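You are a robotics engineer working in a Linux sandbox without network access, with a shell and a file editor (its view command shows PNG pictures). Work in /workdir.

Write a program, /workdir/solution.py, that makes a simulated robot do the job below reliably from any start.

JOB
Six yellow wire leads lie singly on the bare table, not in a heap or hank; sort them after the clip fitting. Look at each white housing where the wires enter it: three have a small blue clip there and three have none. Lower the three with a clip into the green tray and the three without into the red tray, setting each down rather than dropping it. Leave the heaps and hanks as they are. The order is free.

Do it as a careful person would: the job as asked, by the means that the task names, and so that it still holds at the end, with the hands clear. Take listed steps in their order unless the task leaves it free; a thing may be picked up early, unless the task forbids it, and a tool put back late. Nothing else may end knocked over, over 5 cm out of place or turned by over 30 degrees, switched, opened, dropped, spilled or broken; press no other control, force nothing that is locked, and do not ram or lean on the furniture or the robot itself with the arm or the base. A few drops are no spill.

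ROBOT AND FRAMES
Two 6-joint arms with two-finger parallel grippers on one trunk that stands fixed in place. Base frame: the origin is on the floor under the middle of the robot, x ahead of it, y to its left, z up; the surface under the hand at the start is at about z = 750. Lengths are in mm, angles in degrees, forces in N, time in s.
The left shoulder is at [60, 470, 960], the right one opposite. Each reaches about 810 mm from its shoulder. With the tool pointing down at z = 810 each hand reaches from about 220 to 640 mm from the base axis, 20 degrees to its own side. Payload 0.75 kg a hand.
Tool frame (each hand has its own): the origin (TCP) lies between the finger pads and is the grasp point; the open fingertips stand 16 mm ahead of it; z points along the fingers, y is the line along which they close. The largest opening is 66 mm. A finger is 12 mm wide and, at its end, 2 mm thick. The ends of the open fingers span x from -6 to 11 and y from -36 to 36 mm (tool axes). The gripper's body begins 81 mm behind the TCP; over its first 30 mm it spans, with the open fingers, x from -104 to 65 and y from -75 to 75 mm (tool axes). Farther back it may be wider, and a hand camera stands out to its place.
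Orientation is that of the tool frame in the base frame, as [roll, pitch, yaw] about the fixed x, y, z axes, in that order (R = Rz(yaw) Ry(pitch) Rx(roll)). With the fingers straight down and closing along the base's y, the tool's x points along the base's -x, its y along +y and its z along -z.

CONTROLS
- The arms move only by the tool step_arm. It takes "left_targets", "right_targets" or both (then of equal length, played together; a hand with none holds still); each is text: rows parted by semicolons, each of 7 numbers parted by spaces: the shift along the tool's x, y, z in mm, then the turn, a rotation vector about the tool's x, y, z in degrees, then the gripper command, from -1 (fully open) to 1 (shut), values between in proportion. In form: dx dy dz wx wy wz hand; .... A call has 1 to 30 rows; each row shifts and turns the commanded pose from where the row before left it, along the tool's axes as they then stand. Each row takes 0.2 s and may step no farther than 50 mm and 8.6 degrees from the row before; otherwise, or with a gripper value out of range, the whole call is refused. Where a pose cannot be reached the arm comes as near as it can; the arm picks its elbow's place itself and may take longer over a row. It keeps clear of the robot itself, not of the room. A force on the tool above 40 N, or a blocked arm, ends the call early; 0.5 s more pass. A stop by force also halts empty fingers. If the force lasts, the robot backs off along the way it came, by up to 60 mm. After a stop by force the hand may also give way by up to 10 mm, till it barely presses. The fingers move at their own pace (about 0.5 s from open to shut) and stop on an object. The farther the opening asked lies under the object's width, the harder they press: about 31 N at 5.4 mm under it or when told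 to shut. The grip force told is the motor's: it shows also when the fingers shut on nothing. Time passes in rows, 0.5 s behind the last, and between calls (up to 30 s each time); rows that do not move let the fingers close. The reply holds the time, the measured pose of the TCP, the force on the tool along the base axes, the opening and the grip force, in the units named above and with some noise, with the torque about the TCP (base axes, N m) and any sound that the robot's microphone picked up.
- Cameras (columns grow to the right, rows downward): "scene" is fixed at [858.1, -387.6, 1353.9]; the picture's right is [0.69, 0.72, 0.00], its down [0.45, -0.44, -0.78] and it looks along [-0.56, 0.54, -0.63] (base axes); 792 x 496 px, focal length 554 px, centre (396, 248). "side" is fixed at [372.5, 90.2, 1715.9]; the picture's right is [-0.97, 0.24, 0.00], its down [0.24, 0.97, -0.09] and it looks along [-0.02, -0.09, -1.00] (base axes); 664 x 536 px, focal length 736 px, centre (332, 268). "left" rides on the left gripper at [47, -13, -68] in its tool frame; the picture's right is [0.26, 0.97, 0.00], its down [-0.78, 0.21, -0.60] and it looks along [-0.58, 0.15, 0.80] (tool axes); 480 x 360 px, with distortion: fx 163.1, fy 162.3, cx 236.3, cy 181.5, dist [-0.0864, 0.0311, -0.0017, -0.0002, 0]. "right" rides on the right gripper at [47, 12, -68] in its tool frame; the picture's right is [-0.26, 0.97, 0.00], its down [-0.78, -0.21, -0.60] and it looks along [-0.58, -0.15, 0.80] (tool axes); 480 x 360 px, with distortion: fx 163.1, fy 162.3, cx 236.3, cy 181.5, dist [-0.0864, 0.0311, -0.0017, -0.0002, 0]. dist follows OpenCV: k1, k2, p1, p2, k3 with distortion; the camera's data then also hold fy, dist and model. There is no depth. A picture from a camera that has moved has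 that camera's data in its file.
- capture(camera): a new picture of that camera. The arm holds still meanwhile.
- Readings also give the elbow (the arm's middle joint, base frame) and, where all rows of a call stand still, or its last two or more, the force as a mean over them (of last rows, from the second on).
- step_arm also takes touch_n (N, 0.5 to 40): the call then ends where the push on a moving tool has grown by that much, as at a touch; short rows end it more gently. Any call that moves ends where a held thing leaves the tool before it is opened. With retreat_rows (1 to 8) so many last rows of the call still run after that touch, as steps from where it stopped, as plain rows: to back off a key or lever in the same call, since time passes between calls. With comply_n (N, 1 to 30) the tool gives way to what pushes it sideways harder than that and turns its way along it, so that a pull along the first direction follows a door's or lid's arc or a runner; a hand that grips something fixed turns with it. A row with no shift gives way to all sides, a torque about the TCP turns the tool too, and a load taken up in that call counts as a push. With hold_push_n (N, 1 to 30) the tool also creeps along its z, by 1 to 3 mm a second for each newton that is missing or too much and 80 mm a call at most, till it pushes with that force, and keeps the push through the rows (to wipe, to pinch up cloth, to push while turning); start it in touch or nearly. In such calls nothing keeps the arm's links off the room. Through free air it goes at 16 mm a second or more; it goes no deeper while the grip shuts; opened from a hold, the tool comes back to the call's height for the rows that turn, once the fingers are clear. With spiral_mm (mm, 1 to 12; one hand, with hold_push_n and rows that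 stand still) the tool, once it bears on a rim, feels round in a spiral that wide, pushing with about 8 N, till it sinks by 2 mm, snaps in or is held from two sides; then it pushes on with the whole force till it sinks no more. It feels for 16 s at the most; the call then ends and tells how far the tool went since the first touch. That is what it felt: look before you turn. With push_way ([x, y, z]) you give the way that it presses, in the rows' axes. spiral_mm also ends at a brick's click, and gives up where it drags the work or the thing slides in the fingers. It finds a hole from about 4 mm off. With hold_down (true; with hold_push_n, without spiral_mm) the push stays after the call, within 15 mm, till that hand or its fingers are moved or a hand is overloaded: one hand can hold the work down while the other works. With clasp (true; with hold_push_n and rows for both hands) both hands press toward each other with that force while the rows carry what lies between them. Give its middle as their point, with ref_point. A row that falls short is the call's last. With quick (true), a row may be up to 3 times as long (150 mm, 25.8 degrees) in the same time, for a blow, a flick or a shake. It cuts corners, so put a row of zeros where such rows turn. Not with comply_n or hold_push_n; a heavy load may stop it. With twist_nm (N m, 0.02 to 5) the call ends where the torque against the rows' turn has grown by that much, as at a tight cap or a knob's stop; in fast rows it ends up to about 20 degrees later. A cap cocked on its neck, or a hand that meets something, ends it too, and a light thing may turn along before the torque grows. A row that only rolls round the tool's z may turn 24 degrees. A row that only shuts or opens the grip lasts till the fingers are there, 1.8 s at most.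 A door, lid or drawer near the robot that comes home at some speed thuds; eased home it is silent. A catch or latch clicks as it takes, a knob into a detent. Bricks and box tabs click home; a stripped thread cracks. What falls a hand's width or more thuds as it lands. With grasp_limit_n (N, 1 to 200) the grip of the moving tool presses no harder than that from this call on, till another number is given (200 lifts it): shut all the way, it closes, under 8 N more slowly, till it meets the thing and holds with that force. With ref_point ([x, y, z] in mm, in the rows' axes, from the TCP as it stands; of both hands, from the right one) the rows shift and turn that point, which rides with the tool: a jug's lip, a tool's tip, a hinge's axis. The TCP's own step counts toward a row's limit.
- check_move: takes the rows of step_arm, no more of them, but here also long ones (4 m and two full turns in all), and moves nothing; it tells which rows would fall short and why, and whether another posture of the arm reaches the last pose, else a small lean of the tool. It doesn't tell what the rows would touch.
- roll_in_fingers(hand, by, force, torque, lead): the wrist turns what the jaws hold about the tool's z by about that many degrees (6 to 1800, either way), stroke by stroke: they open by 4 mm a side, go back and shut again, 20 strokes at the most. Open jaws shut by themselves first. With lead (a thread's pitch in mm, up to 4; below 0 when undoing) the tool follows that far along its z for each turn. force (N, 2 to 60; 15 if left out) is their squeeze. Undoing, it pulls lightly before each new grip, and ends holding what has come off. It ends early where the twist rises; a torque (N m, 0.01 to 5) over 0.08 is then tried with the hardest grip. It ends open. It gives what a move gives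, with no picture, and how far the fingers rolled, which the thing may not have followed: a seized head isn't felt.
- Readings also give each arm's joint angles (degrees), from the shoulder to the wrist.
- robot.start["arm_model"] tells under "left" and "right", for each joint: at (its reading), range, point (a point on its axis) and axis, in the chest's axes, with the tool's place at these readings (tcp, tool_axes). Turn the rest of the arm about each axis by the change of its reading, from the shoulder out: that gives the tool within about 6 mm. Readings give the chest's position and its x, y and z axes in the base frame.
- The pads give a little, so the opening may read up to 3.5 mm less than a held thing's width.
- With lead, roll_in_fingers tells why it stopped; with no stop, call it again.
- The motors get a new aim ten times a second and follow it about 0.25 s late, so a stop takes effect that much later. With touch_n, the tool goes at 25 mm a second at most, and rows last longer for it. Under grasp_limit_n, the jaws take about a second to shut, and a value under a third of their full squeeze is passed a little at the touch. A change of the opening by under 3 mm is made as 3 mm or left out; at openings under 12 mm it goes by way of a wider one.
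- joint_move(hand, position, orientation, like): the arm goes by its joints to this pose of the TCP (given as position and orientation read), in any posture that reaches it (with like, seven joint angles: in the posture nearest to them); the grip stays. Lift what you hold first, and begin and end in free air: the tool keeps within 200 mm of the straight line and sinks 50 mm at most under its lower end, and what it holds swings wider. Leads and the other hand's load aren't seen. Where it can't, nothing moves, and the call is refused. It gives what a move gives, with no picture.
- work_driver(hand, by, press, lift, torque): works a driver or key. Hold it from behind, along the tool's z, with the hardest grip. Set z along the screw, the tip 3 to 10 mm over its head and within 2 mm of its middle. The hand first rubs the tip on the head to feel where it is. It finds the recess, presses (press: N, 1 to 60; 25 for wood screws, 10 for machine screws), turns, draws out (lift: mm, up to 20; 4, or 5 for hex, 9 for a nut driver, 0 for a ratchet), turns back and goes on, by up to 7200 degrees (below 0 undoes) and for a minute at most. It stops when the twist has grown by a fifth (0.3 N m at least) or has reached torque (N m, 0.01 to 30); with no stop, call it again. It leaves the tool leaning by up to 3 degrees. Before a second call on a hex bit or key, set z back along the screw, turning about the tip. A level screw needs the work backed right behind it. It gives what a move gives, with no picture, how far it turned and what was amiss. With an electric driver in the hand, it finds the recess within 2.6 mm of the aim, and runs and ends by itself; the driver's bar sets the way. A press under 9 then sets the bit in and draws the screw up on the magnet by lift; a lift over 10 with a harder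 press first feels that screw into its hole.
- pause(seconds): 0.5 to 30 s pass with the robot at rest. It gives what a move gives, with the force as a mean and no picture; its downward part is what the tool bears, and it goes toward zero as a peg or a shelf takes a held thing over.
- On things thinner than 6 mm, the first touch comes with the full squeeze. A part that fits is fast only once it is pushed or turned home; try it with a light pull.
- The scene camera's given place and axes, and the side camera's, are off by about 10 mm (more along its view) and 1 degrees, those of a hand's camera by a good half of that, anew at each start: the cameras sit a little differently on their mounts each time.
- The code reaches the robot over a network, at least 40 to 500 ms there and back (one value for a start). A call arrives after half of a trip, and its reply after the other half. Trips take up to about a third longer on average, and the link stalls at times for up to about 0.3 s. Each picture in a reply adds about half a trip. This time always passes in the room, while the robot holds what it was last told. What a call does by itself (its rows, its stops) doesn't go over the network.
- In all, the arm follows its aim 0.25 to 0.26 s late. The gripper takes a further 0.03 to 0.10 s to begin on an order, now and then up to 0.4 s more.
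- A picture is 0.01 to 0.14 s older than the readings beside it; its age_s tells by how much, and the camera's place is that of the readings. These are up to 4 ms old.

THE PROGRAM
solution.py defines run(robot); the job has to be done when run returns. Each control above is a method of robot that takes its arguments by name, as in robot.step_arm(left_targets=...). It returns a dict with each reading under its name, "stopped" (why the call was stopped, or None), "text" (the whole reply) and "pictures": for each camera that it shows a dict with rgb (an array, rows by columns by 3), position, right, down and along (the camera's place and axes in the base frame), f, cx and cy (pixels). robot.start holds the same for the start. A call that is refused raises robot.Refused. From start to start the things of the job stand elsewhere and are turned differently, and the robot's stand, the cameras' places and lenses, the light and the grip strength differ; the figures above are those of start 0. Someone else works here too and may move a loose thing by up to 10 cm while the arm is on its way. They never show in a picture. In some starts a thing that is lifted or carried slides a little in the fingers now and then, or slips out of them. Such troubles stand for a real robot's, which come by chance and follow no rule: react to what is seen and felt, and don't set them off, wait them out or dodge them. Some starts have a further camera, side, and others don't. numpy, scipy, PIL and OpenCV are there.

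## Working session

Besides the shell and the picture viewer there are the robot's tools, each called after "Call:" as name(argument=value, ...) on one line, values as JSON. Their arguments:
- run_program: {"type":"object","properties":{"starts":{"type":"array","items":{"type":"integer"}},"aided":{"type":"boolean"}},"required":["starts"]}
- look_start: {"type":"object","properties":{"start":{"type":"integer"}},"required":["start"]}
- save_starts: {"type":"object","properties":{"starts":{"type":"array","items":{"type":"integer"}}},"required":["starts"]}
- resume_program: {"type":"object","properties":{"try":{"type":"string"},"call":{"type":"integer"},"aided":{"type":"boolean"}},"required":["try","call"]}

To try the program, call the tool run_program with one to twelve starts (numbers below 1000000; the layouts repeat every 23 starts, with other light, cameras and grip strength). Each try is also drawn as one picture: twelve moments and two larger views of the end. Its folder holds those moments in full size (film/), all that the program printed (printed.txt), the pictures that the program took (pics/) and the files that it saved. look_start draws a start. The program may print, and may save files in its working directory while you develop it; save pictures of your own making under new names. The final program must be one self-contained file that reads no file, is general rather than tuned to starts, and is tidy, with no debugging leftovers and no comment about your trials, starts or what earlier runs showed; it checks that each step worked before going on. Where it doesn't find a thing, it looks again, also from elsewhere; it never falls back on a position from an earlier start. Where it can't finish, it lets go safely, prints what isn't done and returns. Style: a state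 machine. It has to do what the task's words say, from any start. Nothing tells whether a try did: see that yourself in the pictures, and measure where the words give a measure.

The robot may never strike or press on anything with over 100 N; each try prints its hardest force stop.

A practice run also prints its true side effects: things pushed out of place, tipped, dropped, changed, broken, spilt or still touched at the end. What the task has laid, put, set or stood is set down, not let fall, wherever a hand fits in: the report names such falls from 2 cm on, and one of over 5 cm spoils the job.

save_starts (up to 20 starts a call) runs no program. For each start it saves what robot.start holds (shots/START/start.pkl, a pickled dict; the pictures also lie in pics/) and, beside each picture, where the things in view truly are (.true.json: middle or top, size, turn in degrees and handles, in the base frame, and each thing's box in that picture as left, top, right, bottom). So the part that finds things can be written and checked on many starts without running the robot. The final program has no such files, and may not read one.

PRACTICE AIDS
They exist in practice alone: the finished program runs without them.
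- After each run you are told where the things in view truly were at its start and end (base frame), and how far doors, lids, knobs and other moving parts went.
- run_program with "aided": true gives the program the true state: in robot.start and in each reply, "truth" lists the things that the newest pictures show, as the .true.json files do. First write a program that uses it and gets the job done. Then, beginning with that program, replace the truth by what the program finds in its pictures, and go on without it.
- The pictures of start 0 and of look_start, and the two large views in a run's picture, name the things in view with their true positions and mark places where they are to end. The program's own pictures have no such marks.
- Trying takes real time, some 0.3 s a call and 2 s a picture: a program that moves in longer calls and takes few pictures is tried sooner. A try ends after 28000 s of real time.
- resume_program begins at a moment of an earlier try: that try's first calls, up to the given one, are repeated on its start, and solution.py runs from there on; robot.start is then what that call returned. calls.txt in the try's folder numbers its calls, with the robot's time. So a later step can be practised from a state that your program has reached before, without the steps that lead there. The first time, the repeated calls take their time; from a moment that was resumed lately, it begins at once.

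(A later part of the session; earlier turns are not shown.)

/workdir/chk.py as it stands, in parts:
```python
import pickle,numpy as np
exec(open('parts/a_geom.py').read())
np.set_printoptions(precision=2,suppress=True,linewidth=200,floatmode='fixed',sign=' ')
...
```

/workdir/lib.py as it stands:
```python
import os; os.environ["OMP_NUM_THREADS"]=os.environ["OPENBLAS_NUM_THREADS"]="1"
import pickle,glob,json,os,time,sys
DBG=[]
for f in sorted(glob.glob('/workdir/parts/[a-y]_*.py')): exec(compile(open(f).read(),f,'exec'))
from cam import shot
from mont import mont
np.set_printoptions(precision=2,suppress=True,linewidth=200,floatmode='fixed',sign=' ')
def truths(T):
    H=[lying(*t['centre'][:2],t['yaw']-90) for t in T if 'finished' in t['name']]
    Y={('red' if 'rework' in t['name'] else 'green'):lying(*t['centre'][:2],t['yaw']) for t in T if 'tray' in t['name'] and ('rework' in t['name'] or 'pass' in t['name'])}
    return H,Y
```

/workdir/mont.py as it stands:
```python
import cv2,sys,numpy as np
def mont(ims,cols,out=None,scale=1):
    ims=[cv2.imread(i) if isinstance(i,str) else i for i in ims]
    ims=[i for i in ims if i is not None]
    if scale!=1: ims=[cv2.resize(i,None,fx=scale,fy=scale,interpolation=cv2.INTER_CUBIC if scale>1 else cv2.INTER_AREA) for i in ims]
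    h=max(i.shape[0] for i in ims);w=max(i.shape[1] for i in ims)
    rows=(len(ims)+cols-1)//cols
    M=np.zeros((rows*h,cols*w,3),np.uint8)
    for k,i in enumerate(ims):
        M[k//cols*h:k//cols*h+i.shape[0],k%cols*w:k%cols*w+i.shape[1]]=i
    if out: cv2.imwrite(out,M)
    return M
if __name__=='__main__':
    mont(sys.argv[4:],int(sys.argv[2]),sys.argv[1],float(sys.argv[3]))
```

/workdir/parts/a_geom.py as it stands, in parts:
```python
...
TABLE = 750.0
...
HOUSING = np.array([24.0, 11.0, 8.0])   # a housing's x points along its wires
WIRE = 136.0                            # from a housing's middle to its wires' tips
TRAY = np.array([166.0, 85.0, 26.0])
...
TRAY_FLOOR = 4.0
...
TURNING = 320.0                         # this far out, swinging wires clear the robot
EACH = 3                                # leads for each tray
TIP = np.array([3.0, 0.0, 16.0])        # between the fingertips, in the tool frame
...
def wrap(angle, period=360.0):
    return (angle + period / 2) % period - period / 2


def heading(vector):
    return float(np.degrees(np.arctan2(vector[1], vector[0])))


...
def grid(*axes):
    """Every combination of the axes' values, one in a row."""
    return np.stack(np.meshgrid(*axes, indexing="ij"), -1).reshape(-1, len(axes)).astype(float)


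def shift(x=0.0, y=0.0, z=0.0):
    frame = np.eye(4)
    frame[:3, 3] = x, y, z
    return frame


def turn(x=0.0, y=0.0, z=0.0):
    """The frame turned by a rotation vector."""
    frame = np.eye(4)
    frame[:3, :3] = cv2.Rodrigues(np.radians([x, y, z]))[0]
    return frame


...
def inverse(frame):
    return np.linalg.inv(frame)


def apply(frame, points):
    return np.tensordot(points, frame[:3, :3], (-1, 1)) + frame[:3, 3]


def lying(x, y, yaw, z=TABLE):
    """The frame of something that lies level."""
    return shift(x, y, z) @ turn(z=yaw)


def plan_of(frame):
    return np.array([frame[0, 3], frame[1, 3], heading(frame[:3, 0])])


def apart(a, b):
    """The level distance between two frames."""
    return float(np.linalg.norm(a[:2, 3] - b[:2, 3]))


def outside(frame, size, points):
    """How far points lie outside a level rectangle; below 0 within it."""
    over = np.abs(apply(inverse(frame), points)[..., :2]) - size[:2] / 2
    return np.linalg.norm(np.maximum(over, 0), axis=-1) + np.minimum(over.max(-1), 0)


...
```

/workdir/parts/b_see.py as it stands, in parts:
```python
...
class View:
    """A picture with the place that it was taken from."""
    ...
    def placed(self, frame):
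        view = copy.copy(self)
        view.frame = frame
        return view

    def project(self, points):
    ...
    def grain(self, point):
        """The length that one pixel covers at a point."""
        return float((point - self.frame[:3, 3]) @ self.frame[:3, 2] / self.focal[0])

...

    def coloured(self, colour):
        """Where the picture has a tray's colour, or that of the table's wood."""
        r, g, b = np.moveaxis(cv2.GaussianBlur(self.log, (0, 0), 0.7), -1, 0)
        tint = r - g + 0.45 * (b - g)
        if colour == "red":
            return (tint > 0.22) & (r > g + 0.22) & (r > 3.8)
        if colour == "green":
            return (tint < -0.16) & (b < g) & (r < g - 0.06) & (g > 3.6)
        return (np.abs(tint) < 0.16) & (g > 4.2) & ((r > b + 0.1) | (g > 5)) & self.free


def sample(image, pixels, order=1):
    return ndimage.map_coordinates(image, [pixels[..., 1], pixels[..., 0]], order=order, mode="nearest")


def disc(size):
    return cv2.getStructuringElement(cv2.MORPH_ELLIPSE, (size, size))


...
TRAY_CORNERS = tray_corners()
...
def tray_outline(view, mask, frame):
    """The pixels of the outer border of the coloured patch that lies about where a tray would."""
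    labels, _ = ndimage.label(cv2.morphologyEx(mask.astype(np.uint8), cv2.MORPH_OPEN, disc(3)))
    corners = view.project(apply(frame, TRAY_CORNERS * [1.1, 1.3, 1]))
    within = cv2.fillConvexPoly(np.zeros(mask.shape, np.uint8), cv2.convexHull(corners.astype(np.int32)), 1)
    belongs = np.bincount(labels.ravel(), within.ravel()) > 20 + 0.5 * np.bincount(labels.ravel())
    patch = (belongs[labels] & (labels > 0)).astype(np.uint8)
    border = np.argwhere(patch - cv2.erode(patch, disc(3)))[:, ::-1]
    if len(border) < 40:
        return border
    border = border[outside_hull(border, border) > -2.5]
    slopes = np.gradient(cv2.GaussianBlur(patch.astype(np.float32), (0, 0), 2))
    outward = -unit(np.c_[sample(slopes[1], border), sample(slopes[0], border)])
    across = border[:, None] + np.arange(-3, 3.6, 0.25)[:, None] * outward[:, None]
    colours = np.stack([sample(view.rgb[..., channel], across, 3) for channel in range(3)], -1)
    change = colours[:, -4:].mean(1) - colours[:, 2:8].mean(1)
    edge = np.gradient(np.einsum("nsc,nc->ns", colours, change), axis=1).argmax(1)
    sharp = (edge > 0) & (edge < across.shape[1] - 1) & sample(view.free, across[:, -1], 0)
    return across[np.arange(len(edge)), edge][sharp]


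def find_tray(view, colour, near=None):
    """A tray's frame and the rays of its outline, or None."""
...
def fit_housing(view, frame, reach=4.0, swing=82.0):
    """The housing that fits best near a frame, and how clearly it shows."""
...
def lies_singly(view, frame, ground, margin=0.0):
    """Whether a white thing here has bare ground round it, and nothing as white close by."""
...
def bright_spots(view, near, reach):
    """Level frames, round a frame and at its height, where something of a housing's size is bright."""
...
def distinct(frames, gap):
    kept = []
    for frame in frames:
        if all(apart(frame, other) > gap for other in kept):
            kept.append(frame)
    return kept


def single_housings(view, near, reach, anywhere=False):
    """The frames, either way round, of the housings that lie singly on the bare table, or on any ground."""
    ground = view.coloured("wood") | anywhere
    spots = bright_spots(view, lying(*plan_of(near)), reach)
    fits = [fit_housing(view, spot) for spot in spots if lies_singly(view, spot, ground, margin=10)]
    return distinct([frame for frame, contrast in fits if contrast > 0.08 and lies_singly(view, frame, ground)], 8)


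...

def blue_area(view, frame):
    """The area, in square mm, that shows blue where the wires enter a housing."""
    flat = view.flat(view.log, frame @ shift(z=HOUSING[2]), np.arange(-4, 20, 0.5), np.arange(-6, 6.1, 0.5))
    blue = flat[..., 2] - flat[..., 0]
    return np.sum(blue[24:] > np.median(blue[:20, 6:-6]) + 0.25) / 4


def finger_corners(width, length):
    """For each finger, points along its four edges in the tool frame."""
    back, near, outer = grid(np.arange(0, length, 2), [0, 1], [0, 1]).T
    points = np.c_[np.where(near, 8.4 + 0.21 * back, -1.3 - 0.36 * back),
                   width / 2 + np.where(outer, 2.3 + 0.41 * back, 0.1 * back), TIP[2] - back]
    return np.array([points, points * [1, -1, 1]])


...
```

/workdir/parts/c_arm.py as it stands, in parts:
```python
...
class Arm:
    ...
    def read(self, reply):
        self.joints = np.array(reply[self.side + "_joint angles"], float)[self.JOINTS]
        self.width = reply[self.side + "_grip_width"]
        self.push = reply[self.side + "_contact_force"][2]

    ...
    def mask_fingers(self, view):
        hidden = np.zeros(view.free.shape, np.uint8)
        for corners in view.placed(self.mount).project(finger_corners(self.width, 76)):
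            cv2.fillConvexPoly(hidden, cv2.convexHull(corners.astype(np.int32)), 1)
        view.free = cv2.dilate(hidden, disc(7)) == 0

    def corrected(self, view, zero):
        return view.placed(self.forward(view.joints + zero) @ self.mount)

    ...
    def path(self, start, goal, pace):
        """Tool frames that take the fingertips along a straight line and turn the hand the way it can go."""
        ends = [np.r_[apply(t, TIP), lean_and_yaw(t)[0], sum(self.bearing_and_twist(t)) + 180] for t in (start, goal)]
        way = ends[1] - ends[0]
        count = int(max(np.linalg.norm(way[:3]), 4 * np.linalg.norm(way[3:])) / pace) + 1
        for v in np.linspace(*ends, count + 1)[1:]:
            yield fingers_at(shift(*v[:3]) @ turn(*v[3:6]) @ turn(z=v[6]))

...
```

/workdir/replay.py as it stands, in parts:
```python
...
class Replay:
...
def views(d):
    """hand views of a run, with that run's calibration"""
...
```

```bash
cd /workdir && cp -r parts parts_017 && python3 - <<'E'
p='parts/b_see.py'; s=open(p).read()
s=s.replace('''    def coloured(self, colour):''','''    def covered(self, corners):
        """Where the picture shows a convex body with these corners."""
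        hull = cv2.convexHull(np.rint(self.project(corners)).astype(np.int32))
        return cv2.fillConvexPoly(np.zeros(self.free.shape, np.uint8), hull, 1)

    def coloured(self, colour):''')
s=s.replace('''    corners = view.project(apply(frame, TRAY_CORNERS * [1.1, 1.3, 1]))
    within = cv2.fillConvexPoly(np.zeros(mask.shape, np.uint8), cv2.convexHull(corners.astype(np.int32)), 1)
''','''    within = view.covered(apply(frame, TRAY_CORNERS * [1.1, 1.3, 1]))
''')
a=s.index("def single_housings"); b=s.index("def blue_area")
s=s[:a]+'''def single_housings(view, near, reach):
    """The frames, either way round, of the housings that lie singly on the bare table."""
    ground = view.coloured("wood")
    spots = bright_spots(view, lying(*plan_of(near)), reach)
    fits = [fit_housing(view, spot) for spot in spots if lies_singly(view, spot, ground, margin=10)]
    return distinct([frame for frame, contrast in fits if contrast > 0.08 and lies_singly(view, frame, ground)], 8)


def loose_housings(view, near, reach):
    """The frames of the housings, on any ground, whose wires run clear of any heap or hank."""
    fits = [fit_housing(view, spot, 6) for spot in bright_spots(view, lying(*plan_of(near), TABLE + 10), reach)]
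    frames = distinct([frame for frame, contrast in sorted(fits, key=lambda fit: -fit[1]) if contrast > 0.08], 9)
    frames = [facing_wires(view, frame) for frame in frames]
    DBG.append(('loose', [(f, fit_housing(view, f, 1, 2)[1], *trace_wires([view], f), clutter(view, f)) for f in frames]))  #D
    return [frame for frame in frames if trace_wires([view], frame)[0] > CLEAR and clutter(view, frame) < 0.3]


def housings_in(view, tray):
    """The frames, in a tray's frame, of the housings that lie lengthwise in it; they may touch."""
    xs, ys, around = np.arange(-83, 84), np.arange(-42, 43), np.arange(-18, 19)
    opening = view.covered(apply(tray, TRAY_CORNERS[:20] * [0.97, 0.94, 1]))
    level = view.flat(view.log[..., 2] * opening, tray @ shift(z=TRAY_FLOOR + 6), xs, ys)
    white = np.clip((level - np.median(level[15:-15, 12:-12]) - 0.2) / 0.2, 0, 1)
    beyond = {yaw: outside(turn(z=yaw), HOUSING, grid(around, around, [0])).reshape(37, 37) for yaw in range(-36, 37, 3)}
    frames = []
    while True:
        matches = {yaw: cv2.filter2D(white, -1, (b < 0) - 0.25 * (np.abs(b - 2) < 2)) for yaw, b in beyond.items()}
        yaw = max(matches, key=lambda yaw: matches[yaw].max())
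        i, j = np.unravel_index(matches[yaw].argmax(), white.shape)
        frame = lying(xs[i], ys[j], yaw + 180 * (xs[i] > 0), TRAY_FLOOR)
        away = outside(frame, HOUSING, grid(xs, ys, [0])).reshape(white.shape)
        DBG.append(('in tray', frame, white[away < -0.5].mean()))  #D
        if white[away < -0.5].mean() < 0.7:
            return frames
        frames.append(frame)
        white[away < 0.5] = 0


def ridges(view, frame, xs, ys):
    """How strongly thin lines along a frame's x show at the height of a lead's wires."""
    flat = view.flat(view.log, frame @ shift(z=2.5), xs, ys)
    shade = np.stack([flat[..., 1], 2 * (flat[..., 1] - flat[..., 2])])
    shade = ndimage.uniform_filter1d(shade, 3, axis=1)[:, ::3]
    ridge = np.linalg.norm(shade - ndimage.median_filter(shade, (1, 1, 17)), axis=0)
    return ndimage.gaussian_filter1d(np.minimum(ridge, 0.3), 1.5, axis=1)


def trace_wires(views, frame, length=WIRE):
    """Follows the wires from a housing's +x end: how clearly all views show them, and the angle to their tips."""
    xs, ys = np.arange(18, length - 2), np.arange(-70, 71)
    ridge = np.min([ridges(view, frame, xs, ys) for view in views], axis=0)
    part = (xs[::3] - HOUSING[0] / 2) / (WIRE - HOUSING[0] / 2)
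    shapes = grid(np.arange(-50, 51, 2), np.arange(-20, 21, 2), np.arange(-4, 5, 2))
    shapes = shapes[np.abs(shapes @ [1, 4, 10]) < 40]
    curves = shapes @ [part, 4 * part * (1 - part), 10 * part * (1 - part) * (1 - 2 * part)]
    scores = np.sqrt(ridge)[np.arange(len(part)), np.rint(curves - ys[0]).astype(int)].mean(1) ** 2
    return scores.max(), heading([WIRE, shapes[scores.argmax(), 0]])


def facing_wires(view, frame):
    """A housing's frame turned so that its x points along the wires."""
    return max((frame, frame @ turn(z=180)), key=lambda way: trace_wires([view], way, 55)[0])


def clutter(view, frame):
    """The share of the ground along a lead that is covered with wires."""
    return np.mean(ridges(view, frame, np.arange(-10, 100), np.arange(-35, 36)) > 0.15)


'''+s[b:]
open(p,'w').write(s)
p='parts/a_geom.py'; s=open(p).read()
s=s.replace("EACH = 3 ","CLEAR = 0.06                            # wires show at least this clearly\nEACH = 3 ")
open(p,'w').write(s)
p='parts/c_arm.py'; s=open(p).read()
a=s.index("        hidden = np.zeros(view.free"); b=s.index("    def corrected")
s=s[:a]+'''        fingers = [view.placed(self.mount).covered(corners) for corners in finger_corners(self.width, 76)]
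        view.free = cv2.dilate(sum(fingers), disc(7)) == 0

'''+s[b:]
open(p,'w').write(s)
E
cat > cache.py <<'E'
from replay import *
def cached(d):
    f=f'/tmp/views_{d}.pkl'
    if not os.path.exists(f):
        V=views(d); rb=Replay(d); st={}
        for e in rb.D:
            if e[0]=='state': st[sum(n=='capture' for n,_,_ in rb.L[:e[2]])]=e[1]
        out=[];cur=None
        for i,v in enumerate(V):
            cur=st.get(i,cur); v.state=cur; v.side=v.arm and v.arm.side; v.arm=None; v.i=i; v.run=d
            o=dict(v.__dict__); o['rgb']=o['rgb'].astype(np.uint8); del o['log']; out.append(o)
        pickle.dump(out,open(f,'wb'))
    for o in pickle.load(open(f,'rb')):
        v=View.__new__(View); v.__dict__=o; v.rgb=v.rgb.astype(np.float32); v.log=np.log(cv2.GaussianBlur(v.rgb,(0,0),.6)+8); yield v
def runs(*pats): return [d[5:] for p in pats for d in sorted(glob.glob('runs/'+p+'*'))]
E
cat > t10.py <<'E'
from cache import *
for d in runs(*sys.argv[1:]):
    o=''
    for v in cached(d):
        if v.state!='verify': continue
        H,Y=truths(v.truth); c='green' if v.side=='left' else 'red'
        t=find_tray(v,c,Y[c])[0]; t=t@turn(z=180*(t[:3,0]@Y[c][:3,0]<0)); DBG.clear(); F=housings_in(v,t)
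        T=[inverse(Y[c])@h for h in H if outside(Y[c],TRAY,h[:3,3])<0]
        e=[min(((apart(f,h),abs(wrap(plan_of(f)[2]-plan_of(h)[2]))) for h in T)) for f in F]
        o+=' | %d/%d %.2f %.2f e%.0f,%.0f'%(len(F),len(T),min([x[2] for x in DBG[:-1]]+[9]),DBG[-1][2],*np.max(e+[(0,0)],0))
    print(d,o)
E
python3 t10.py 016 017
```

```text
016_start1  | 1/1 1.00 0.22 e3,3 | 2/2 1.00 0.35 e2,5 | 3/3 1.00 0.37 e1,4 | 1/1 1.00 0.23 e3,1 | 2/2 1.00 0.26 e2,3 | 3/3 0.95 0.39 e2,2
016_start21  | 1/1 1.00 0.19 e2,3
016_start4  | 1/1 1.00 0.16 e2,0 | 2/2 1.00 0.29 e2,4 | 3/3 1.00 0.30 e2,6 | 1/1 0.99 0.28 e2,4
016_start5  | 1/1 1.00 0.25 e3,5
017_start25  | 1/1 1.00 0.25 e2,0 | 2/2 1.00 0.31 e1,3 | 3/3 1.00 0.36 e2,4 | 1/1 1.00 0.29 e11,13 | 2/2 1.00 0.31 e12,3 | 3/3 0.99 0.32 e4,2
017_start29  | 1/1 1.00 0.18 e2,3 | 2/2 1.00 0.33 e2,5 | 3/3 1.00 0.32 e2,7 | 1/1 1.00 0.23 e2,1 | 2/2 1.00 0.21 e2,4 | 3/3 0.99 0.25 e4,4
017_start30  | 1/1 1.00 0.19 e2,6 | 2/2 1.00 0.28 e2,7 | 3/3 1.00 0.28 e2,6 | 1/1 1.00 0.19 e3,0 | 2/2 1.00 0.15 e2,5 | 3/3 1.00 0.21 e3,5
017_start33  | 1/1 1.00 0.26 e3,3 | 2/2 1.00 0.28 e2,3 | 3/3 0.99 0.24 e2,3 | 1/1 1.00 0.16 e3,0 | 2/2 1.00 0.22 e2,3 | 3/3 1.00 0.19 e3,5
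017_start34  | 1/1 1.00 0.05 e2,1 | 2/2 1.00 0.21 e2,1 | 3/3 0.99 0.25 e2,3 | 1/1 0.99 0.20 e3,4 | 2/2 0.98 0.27 e2,4 | 3/3 0.99 0.30 e3,3
017_start35  | 1/1 1.00 0.25 e3,4 | 2/2 1.00 0.34 e2,5 | 3/3 1.00 0.29 e2,7 | 1/1 0.99 0.05 e2,1 | 2/2 1.00 0.20 e1,5 | 3/3 1.00 0.33 e3,2
```

```bash
cd /workdir && cat > t11.py <<'E'
from cache import *
TP=[];FP=[];ims=[];t0=time.time();n=0
for d in runs(*sys.argv[1:]):
    for v in cached(d):
        if v.state not in('verify','inspect') or v.i%2==int(d[-1])%2 and 0: continue
        H,Y=truths(v.truth); DBG.clear(); loose_housings(v,v.frame,170); n+=1
        for f,c,w,b,cl in DBG[-1][1]:
            e=min([apart(f,h) for h in H]+[99])
            (TP if e<22 and c>.2 else FP).append((c,w,cl))
            if e>=22 and w>CLEAR and cl<.3:
                im=v.flat(v.rgb,f@shift(z=6),np.arange(-30,130),np.arange(-40,40)).astype(np.uint8)[...,::-1].copy()
                for k,x in enumerate((c,w,cl)): cv2.putText(im,'%.2f'%x,(2,120+k*15),0,.45,(255,0,255),1)
                ims.append((c,im))
print((time.time()-t0)/n,len(TP),len(FP),len(ims))
print(np.percentile(TP,[0,5,50,95,100],axis=0).T)
ims.sort(key=lambda x:-x[0]); mont([i for _,i in ims[:54]],18,'v/m.png',1)
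E
python3 t11.py 016_start1 017_start25 017_start30 017_start34
```

```text
0.5926305032243916 124 135 56
[[ 0.20  0.26  0.40  0.46  0.49]
 [ 0.01  0.07  0.18  0.29  0.29]
 [ 0.00  0.01  0.10  0.37  0.50]]
```

View /workdir/v/m.png

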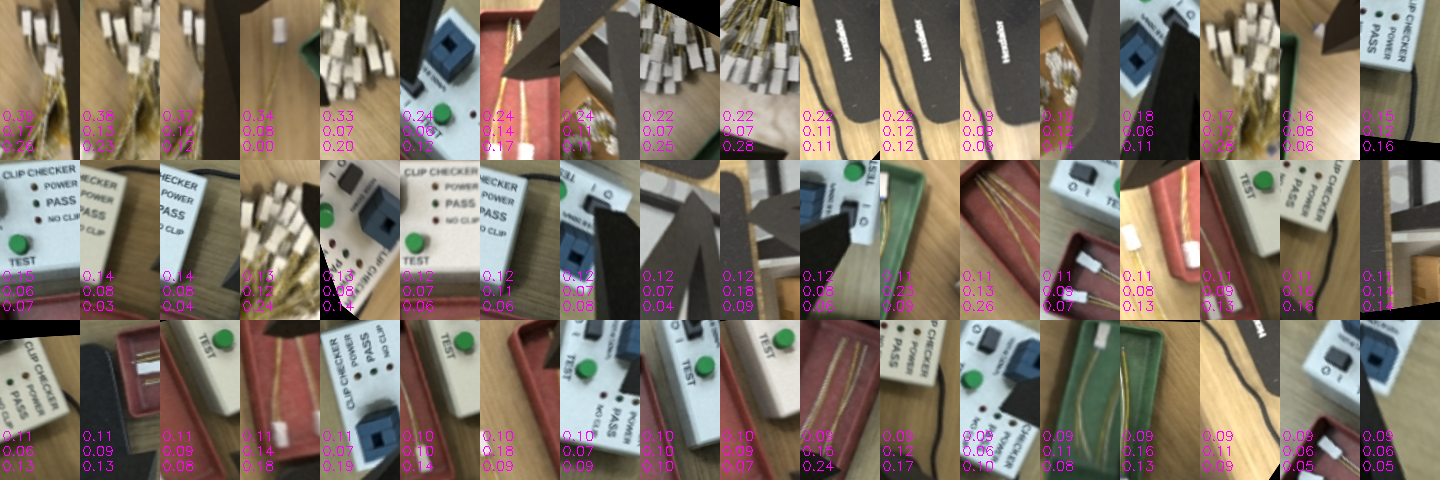

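```bash
cd /workdir && cat > t11.py <<'E'
from cache import *
R=[]
def feats(v,f):
    points = grid(np.arange(-36, 37, 2), np.arange(-30, 31, 2), [HOUSING[2] - 2])
    beyond = outside(np.eye(4), HOUSING, points); px=v.project(apply(f, points))
    level = sample(v.log[..., 2], px); ring = (beyond > 6) & (beyond < 25)
    white=np.median(level[beyond<-2]); around=np.percentile(level[ring],40)
    crowd=np.mean(level[ring] > white - 0.35 * (white - around))
    wire=v.flat(v.log,f@shift(z=2.5),np.arange(17,50),np.arange(-12,13)); y=(wire[...,0]+wire[...,1])/2-wire[...,2]
    y=ndimage.uniform_filter1d(y,3,axis=0)
    yel=np.percentile(y[:,4:-4].max(1)-np.median(y,1),40)
    return crowd,np.ptp(level[beyond<-2.4])/max(white-around,.01),trace_wires([v],f,45)[0],yel,v.grain(f[:3,3]),np.mean(sample(v.free,px,0))
for d in runs(*sys.argv[1:]):
    for v in cached(d):
        if v.state not in('verify','inspect'): continue
        H,Y=truths(v.truth); DBG.clear(); loose_housings(v,v.frame,170)
        for f,c,w,b,cl in DBG[-1][1]:
            e=min([apart(f,h) for h in H if abs(wrap(plan_of(f)[2]-plan_of(h)[2],180))<15]+[99])
            im=v.flat(v.rgb,f@shift(z=6),np.arange(-30,130),np.arange(-40,40)).astype(np.uint8)[...,::-1].copy()
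            R.append((e,min(outside(y,TRAY,f[:3,3]) for y in Y.values()),c,w,cl,*feats(v,f),im))
pickle.dump(R,open('/tmp/R.pkl','wb'))
E
python3 t11.py 016_start1 016_start4 017; cat > t12.py <<'E'
from lib import *
R=pickle.load(open('/tmp/R.pkl','rb')); A=np.array([r[:-1] for r in R])
names='e tray c w cl crowd unif short yel grain free'.split()
ok=(A[:,9]<2)&(A[:,10]>.9)
tp=(A[:,0]<24)&ok; fp=(A[:,0]>=24)&ok
print(tp.sum(),fp.sum())
for k,n in enumerate(names): print(n,np.percentile(A[tp&(A[:,1]>0),k],[0,3,50,97,100]),np.percentile(A[tp&(A[:,1]<0),k],[0,3,50,97,100]),np.percentile(A[fp,k],[0,10,50,90,100]))
E
python3 t12.py
```

```text
245 197
e [  0.46   1.51   8.46  20.34  22.79] [  0.96   1.69   8.46  20.26  21.77] [ 39.18  99.00  99.00  99.00  99.00]
tray [   3.32   15.77   74.65  185.73  218.03] [-37.93 -33.98 -20.38  -8.31  -5.15] [-39.79  -6.20  83.40 136.74 251.73]
c [ 0.16  0.23  0.38  0.42  0.43] [ 0.27  0.34  0.43  0.48  0.49] [ 0.08  0.09  0.11  0.22  0.45]
w [ 0.01  0.05  0.15  0.25  0.28] [ 0.03  0.13  0.25  0.29  0.29] [ 0.00  0.02  0.05  0.12  0.25]
cl [ 0.00  0.00  0.04  0.10  0.19] [ 0.06  0.08  0.21  0.39  0.50] [ 0.00  0.02  0.08  0.25  0.45]
crowd [ 0.00  0.00  0.00  0.01  0.04] [ 0.00  0.00  0.03  0.17  0.23] [ 0.02  0.20  0.40  0.53  0.67]
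unif [ 0.02  0.03  0.12  0.25  0.29] [ 0.01  0.01  0.09  0.28  0.50] [   0.02    0.14    0.78    4.08  100.68]
short [ 0.06  0.08  0.17  0.27  0.27] [ 0.12  0.14  0.26  0.29  0.30] [ 0.01  0.03  0.09  0.24  0.30]
yel [ 0.03  0.05  0.12  0.24  0.36] [ 0.05  0.07  0.15  0.31  0.44] [ 0.00  0.01  0.04  0.18  0.38]
grain [ 1.10  1.21  1.45  1.70  1.78] [ 1.09  1.13  1.57  1.76  1.82] [ 0.76  1.07  1.28  1.70  1.98]
free [ 0.91  1.00  1.00  1.00  1.00] [ 0.96  1.00  1.00  1.00  1.00] [ 0.91  1.00  1.00  1.00  1.00]
```

```bash
cd /workdir && cat >> t12.py <<'E'
sel=fp&(A[:,2]>.13)&(A[:,5]<.28)&(A[:,6]<.55)
print(A[sel]); mont([R[i][-1] for i in np.where(sel)[0]],18,'v/m.png',1.3)
E
python3 t12.py | tail -n +13
```

```text
[[  99.00  121.09    0.42    0.07    0.28    0.19    0.13    0.21    0.19    1.13    1.00]
 [  99.00  153.79    0.24    0.06    0.25    0.20    0.13    0.27    0.18    1.09    1.00]
 [  79.17   35.07    0.38    0.13    0.23    0.19    0.33    0.16    0.05    1.78    1.00]
 [  99.00   60.07    0.33    0.07    0.20    0.20    0.08    0.28    0.27    1.88    1.00]
 [  99.00   83.08    0.27    0.01    0.01    0.14    0.03    0.01    0.01    1.87    1.00]
 [  99.00   82.22    0.27    0.03    0.00    0.13    0.04    0.03    0.02    1.85    1.00]
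 [  99.00   83.58    0.25    0.03    0.01    0.12    0.06    0.03    0.01    1.85    1.00]
 [  99.00   55.51    0.45    0.02    0.17    0.25    0.17    0.03    0.02    1.07    1.00]
 [  99.00   56.27    0.45    0.01    0.22    0.22    0.21    0.11    0.14    1.13    1.00]
 [  99.00   84.07    0.22    0.07    0.25    0.26    0.14    0.26    0.24    1.07    1.00]
 [  99.00  116.18    0.22    0.08    0.32    0.19    0.45    0.16    0.03    1.08    1.00]
 [  99.00  137.29    0.22    0.07    0.28    0.17    0.37    0.16    0.08    1.16    1.00]
 [  99.00   52.82    0.16    0.04    0.13    0.26    0.04    0.02    0.02    1.02    1.00]]
```

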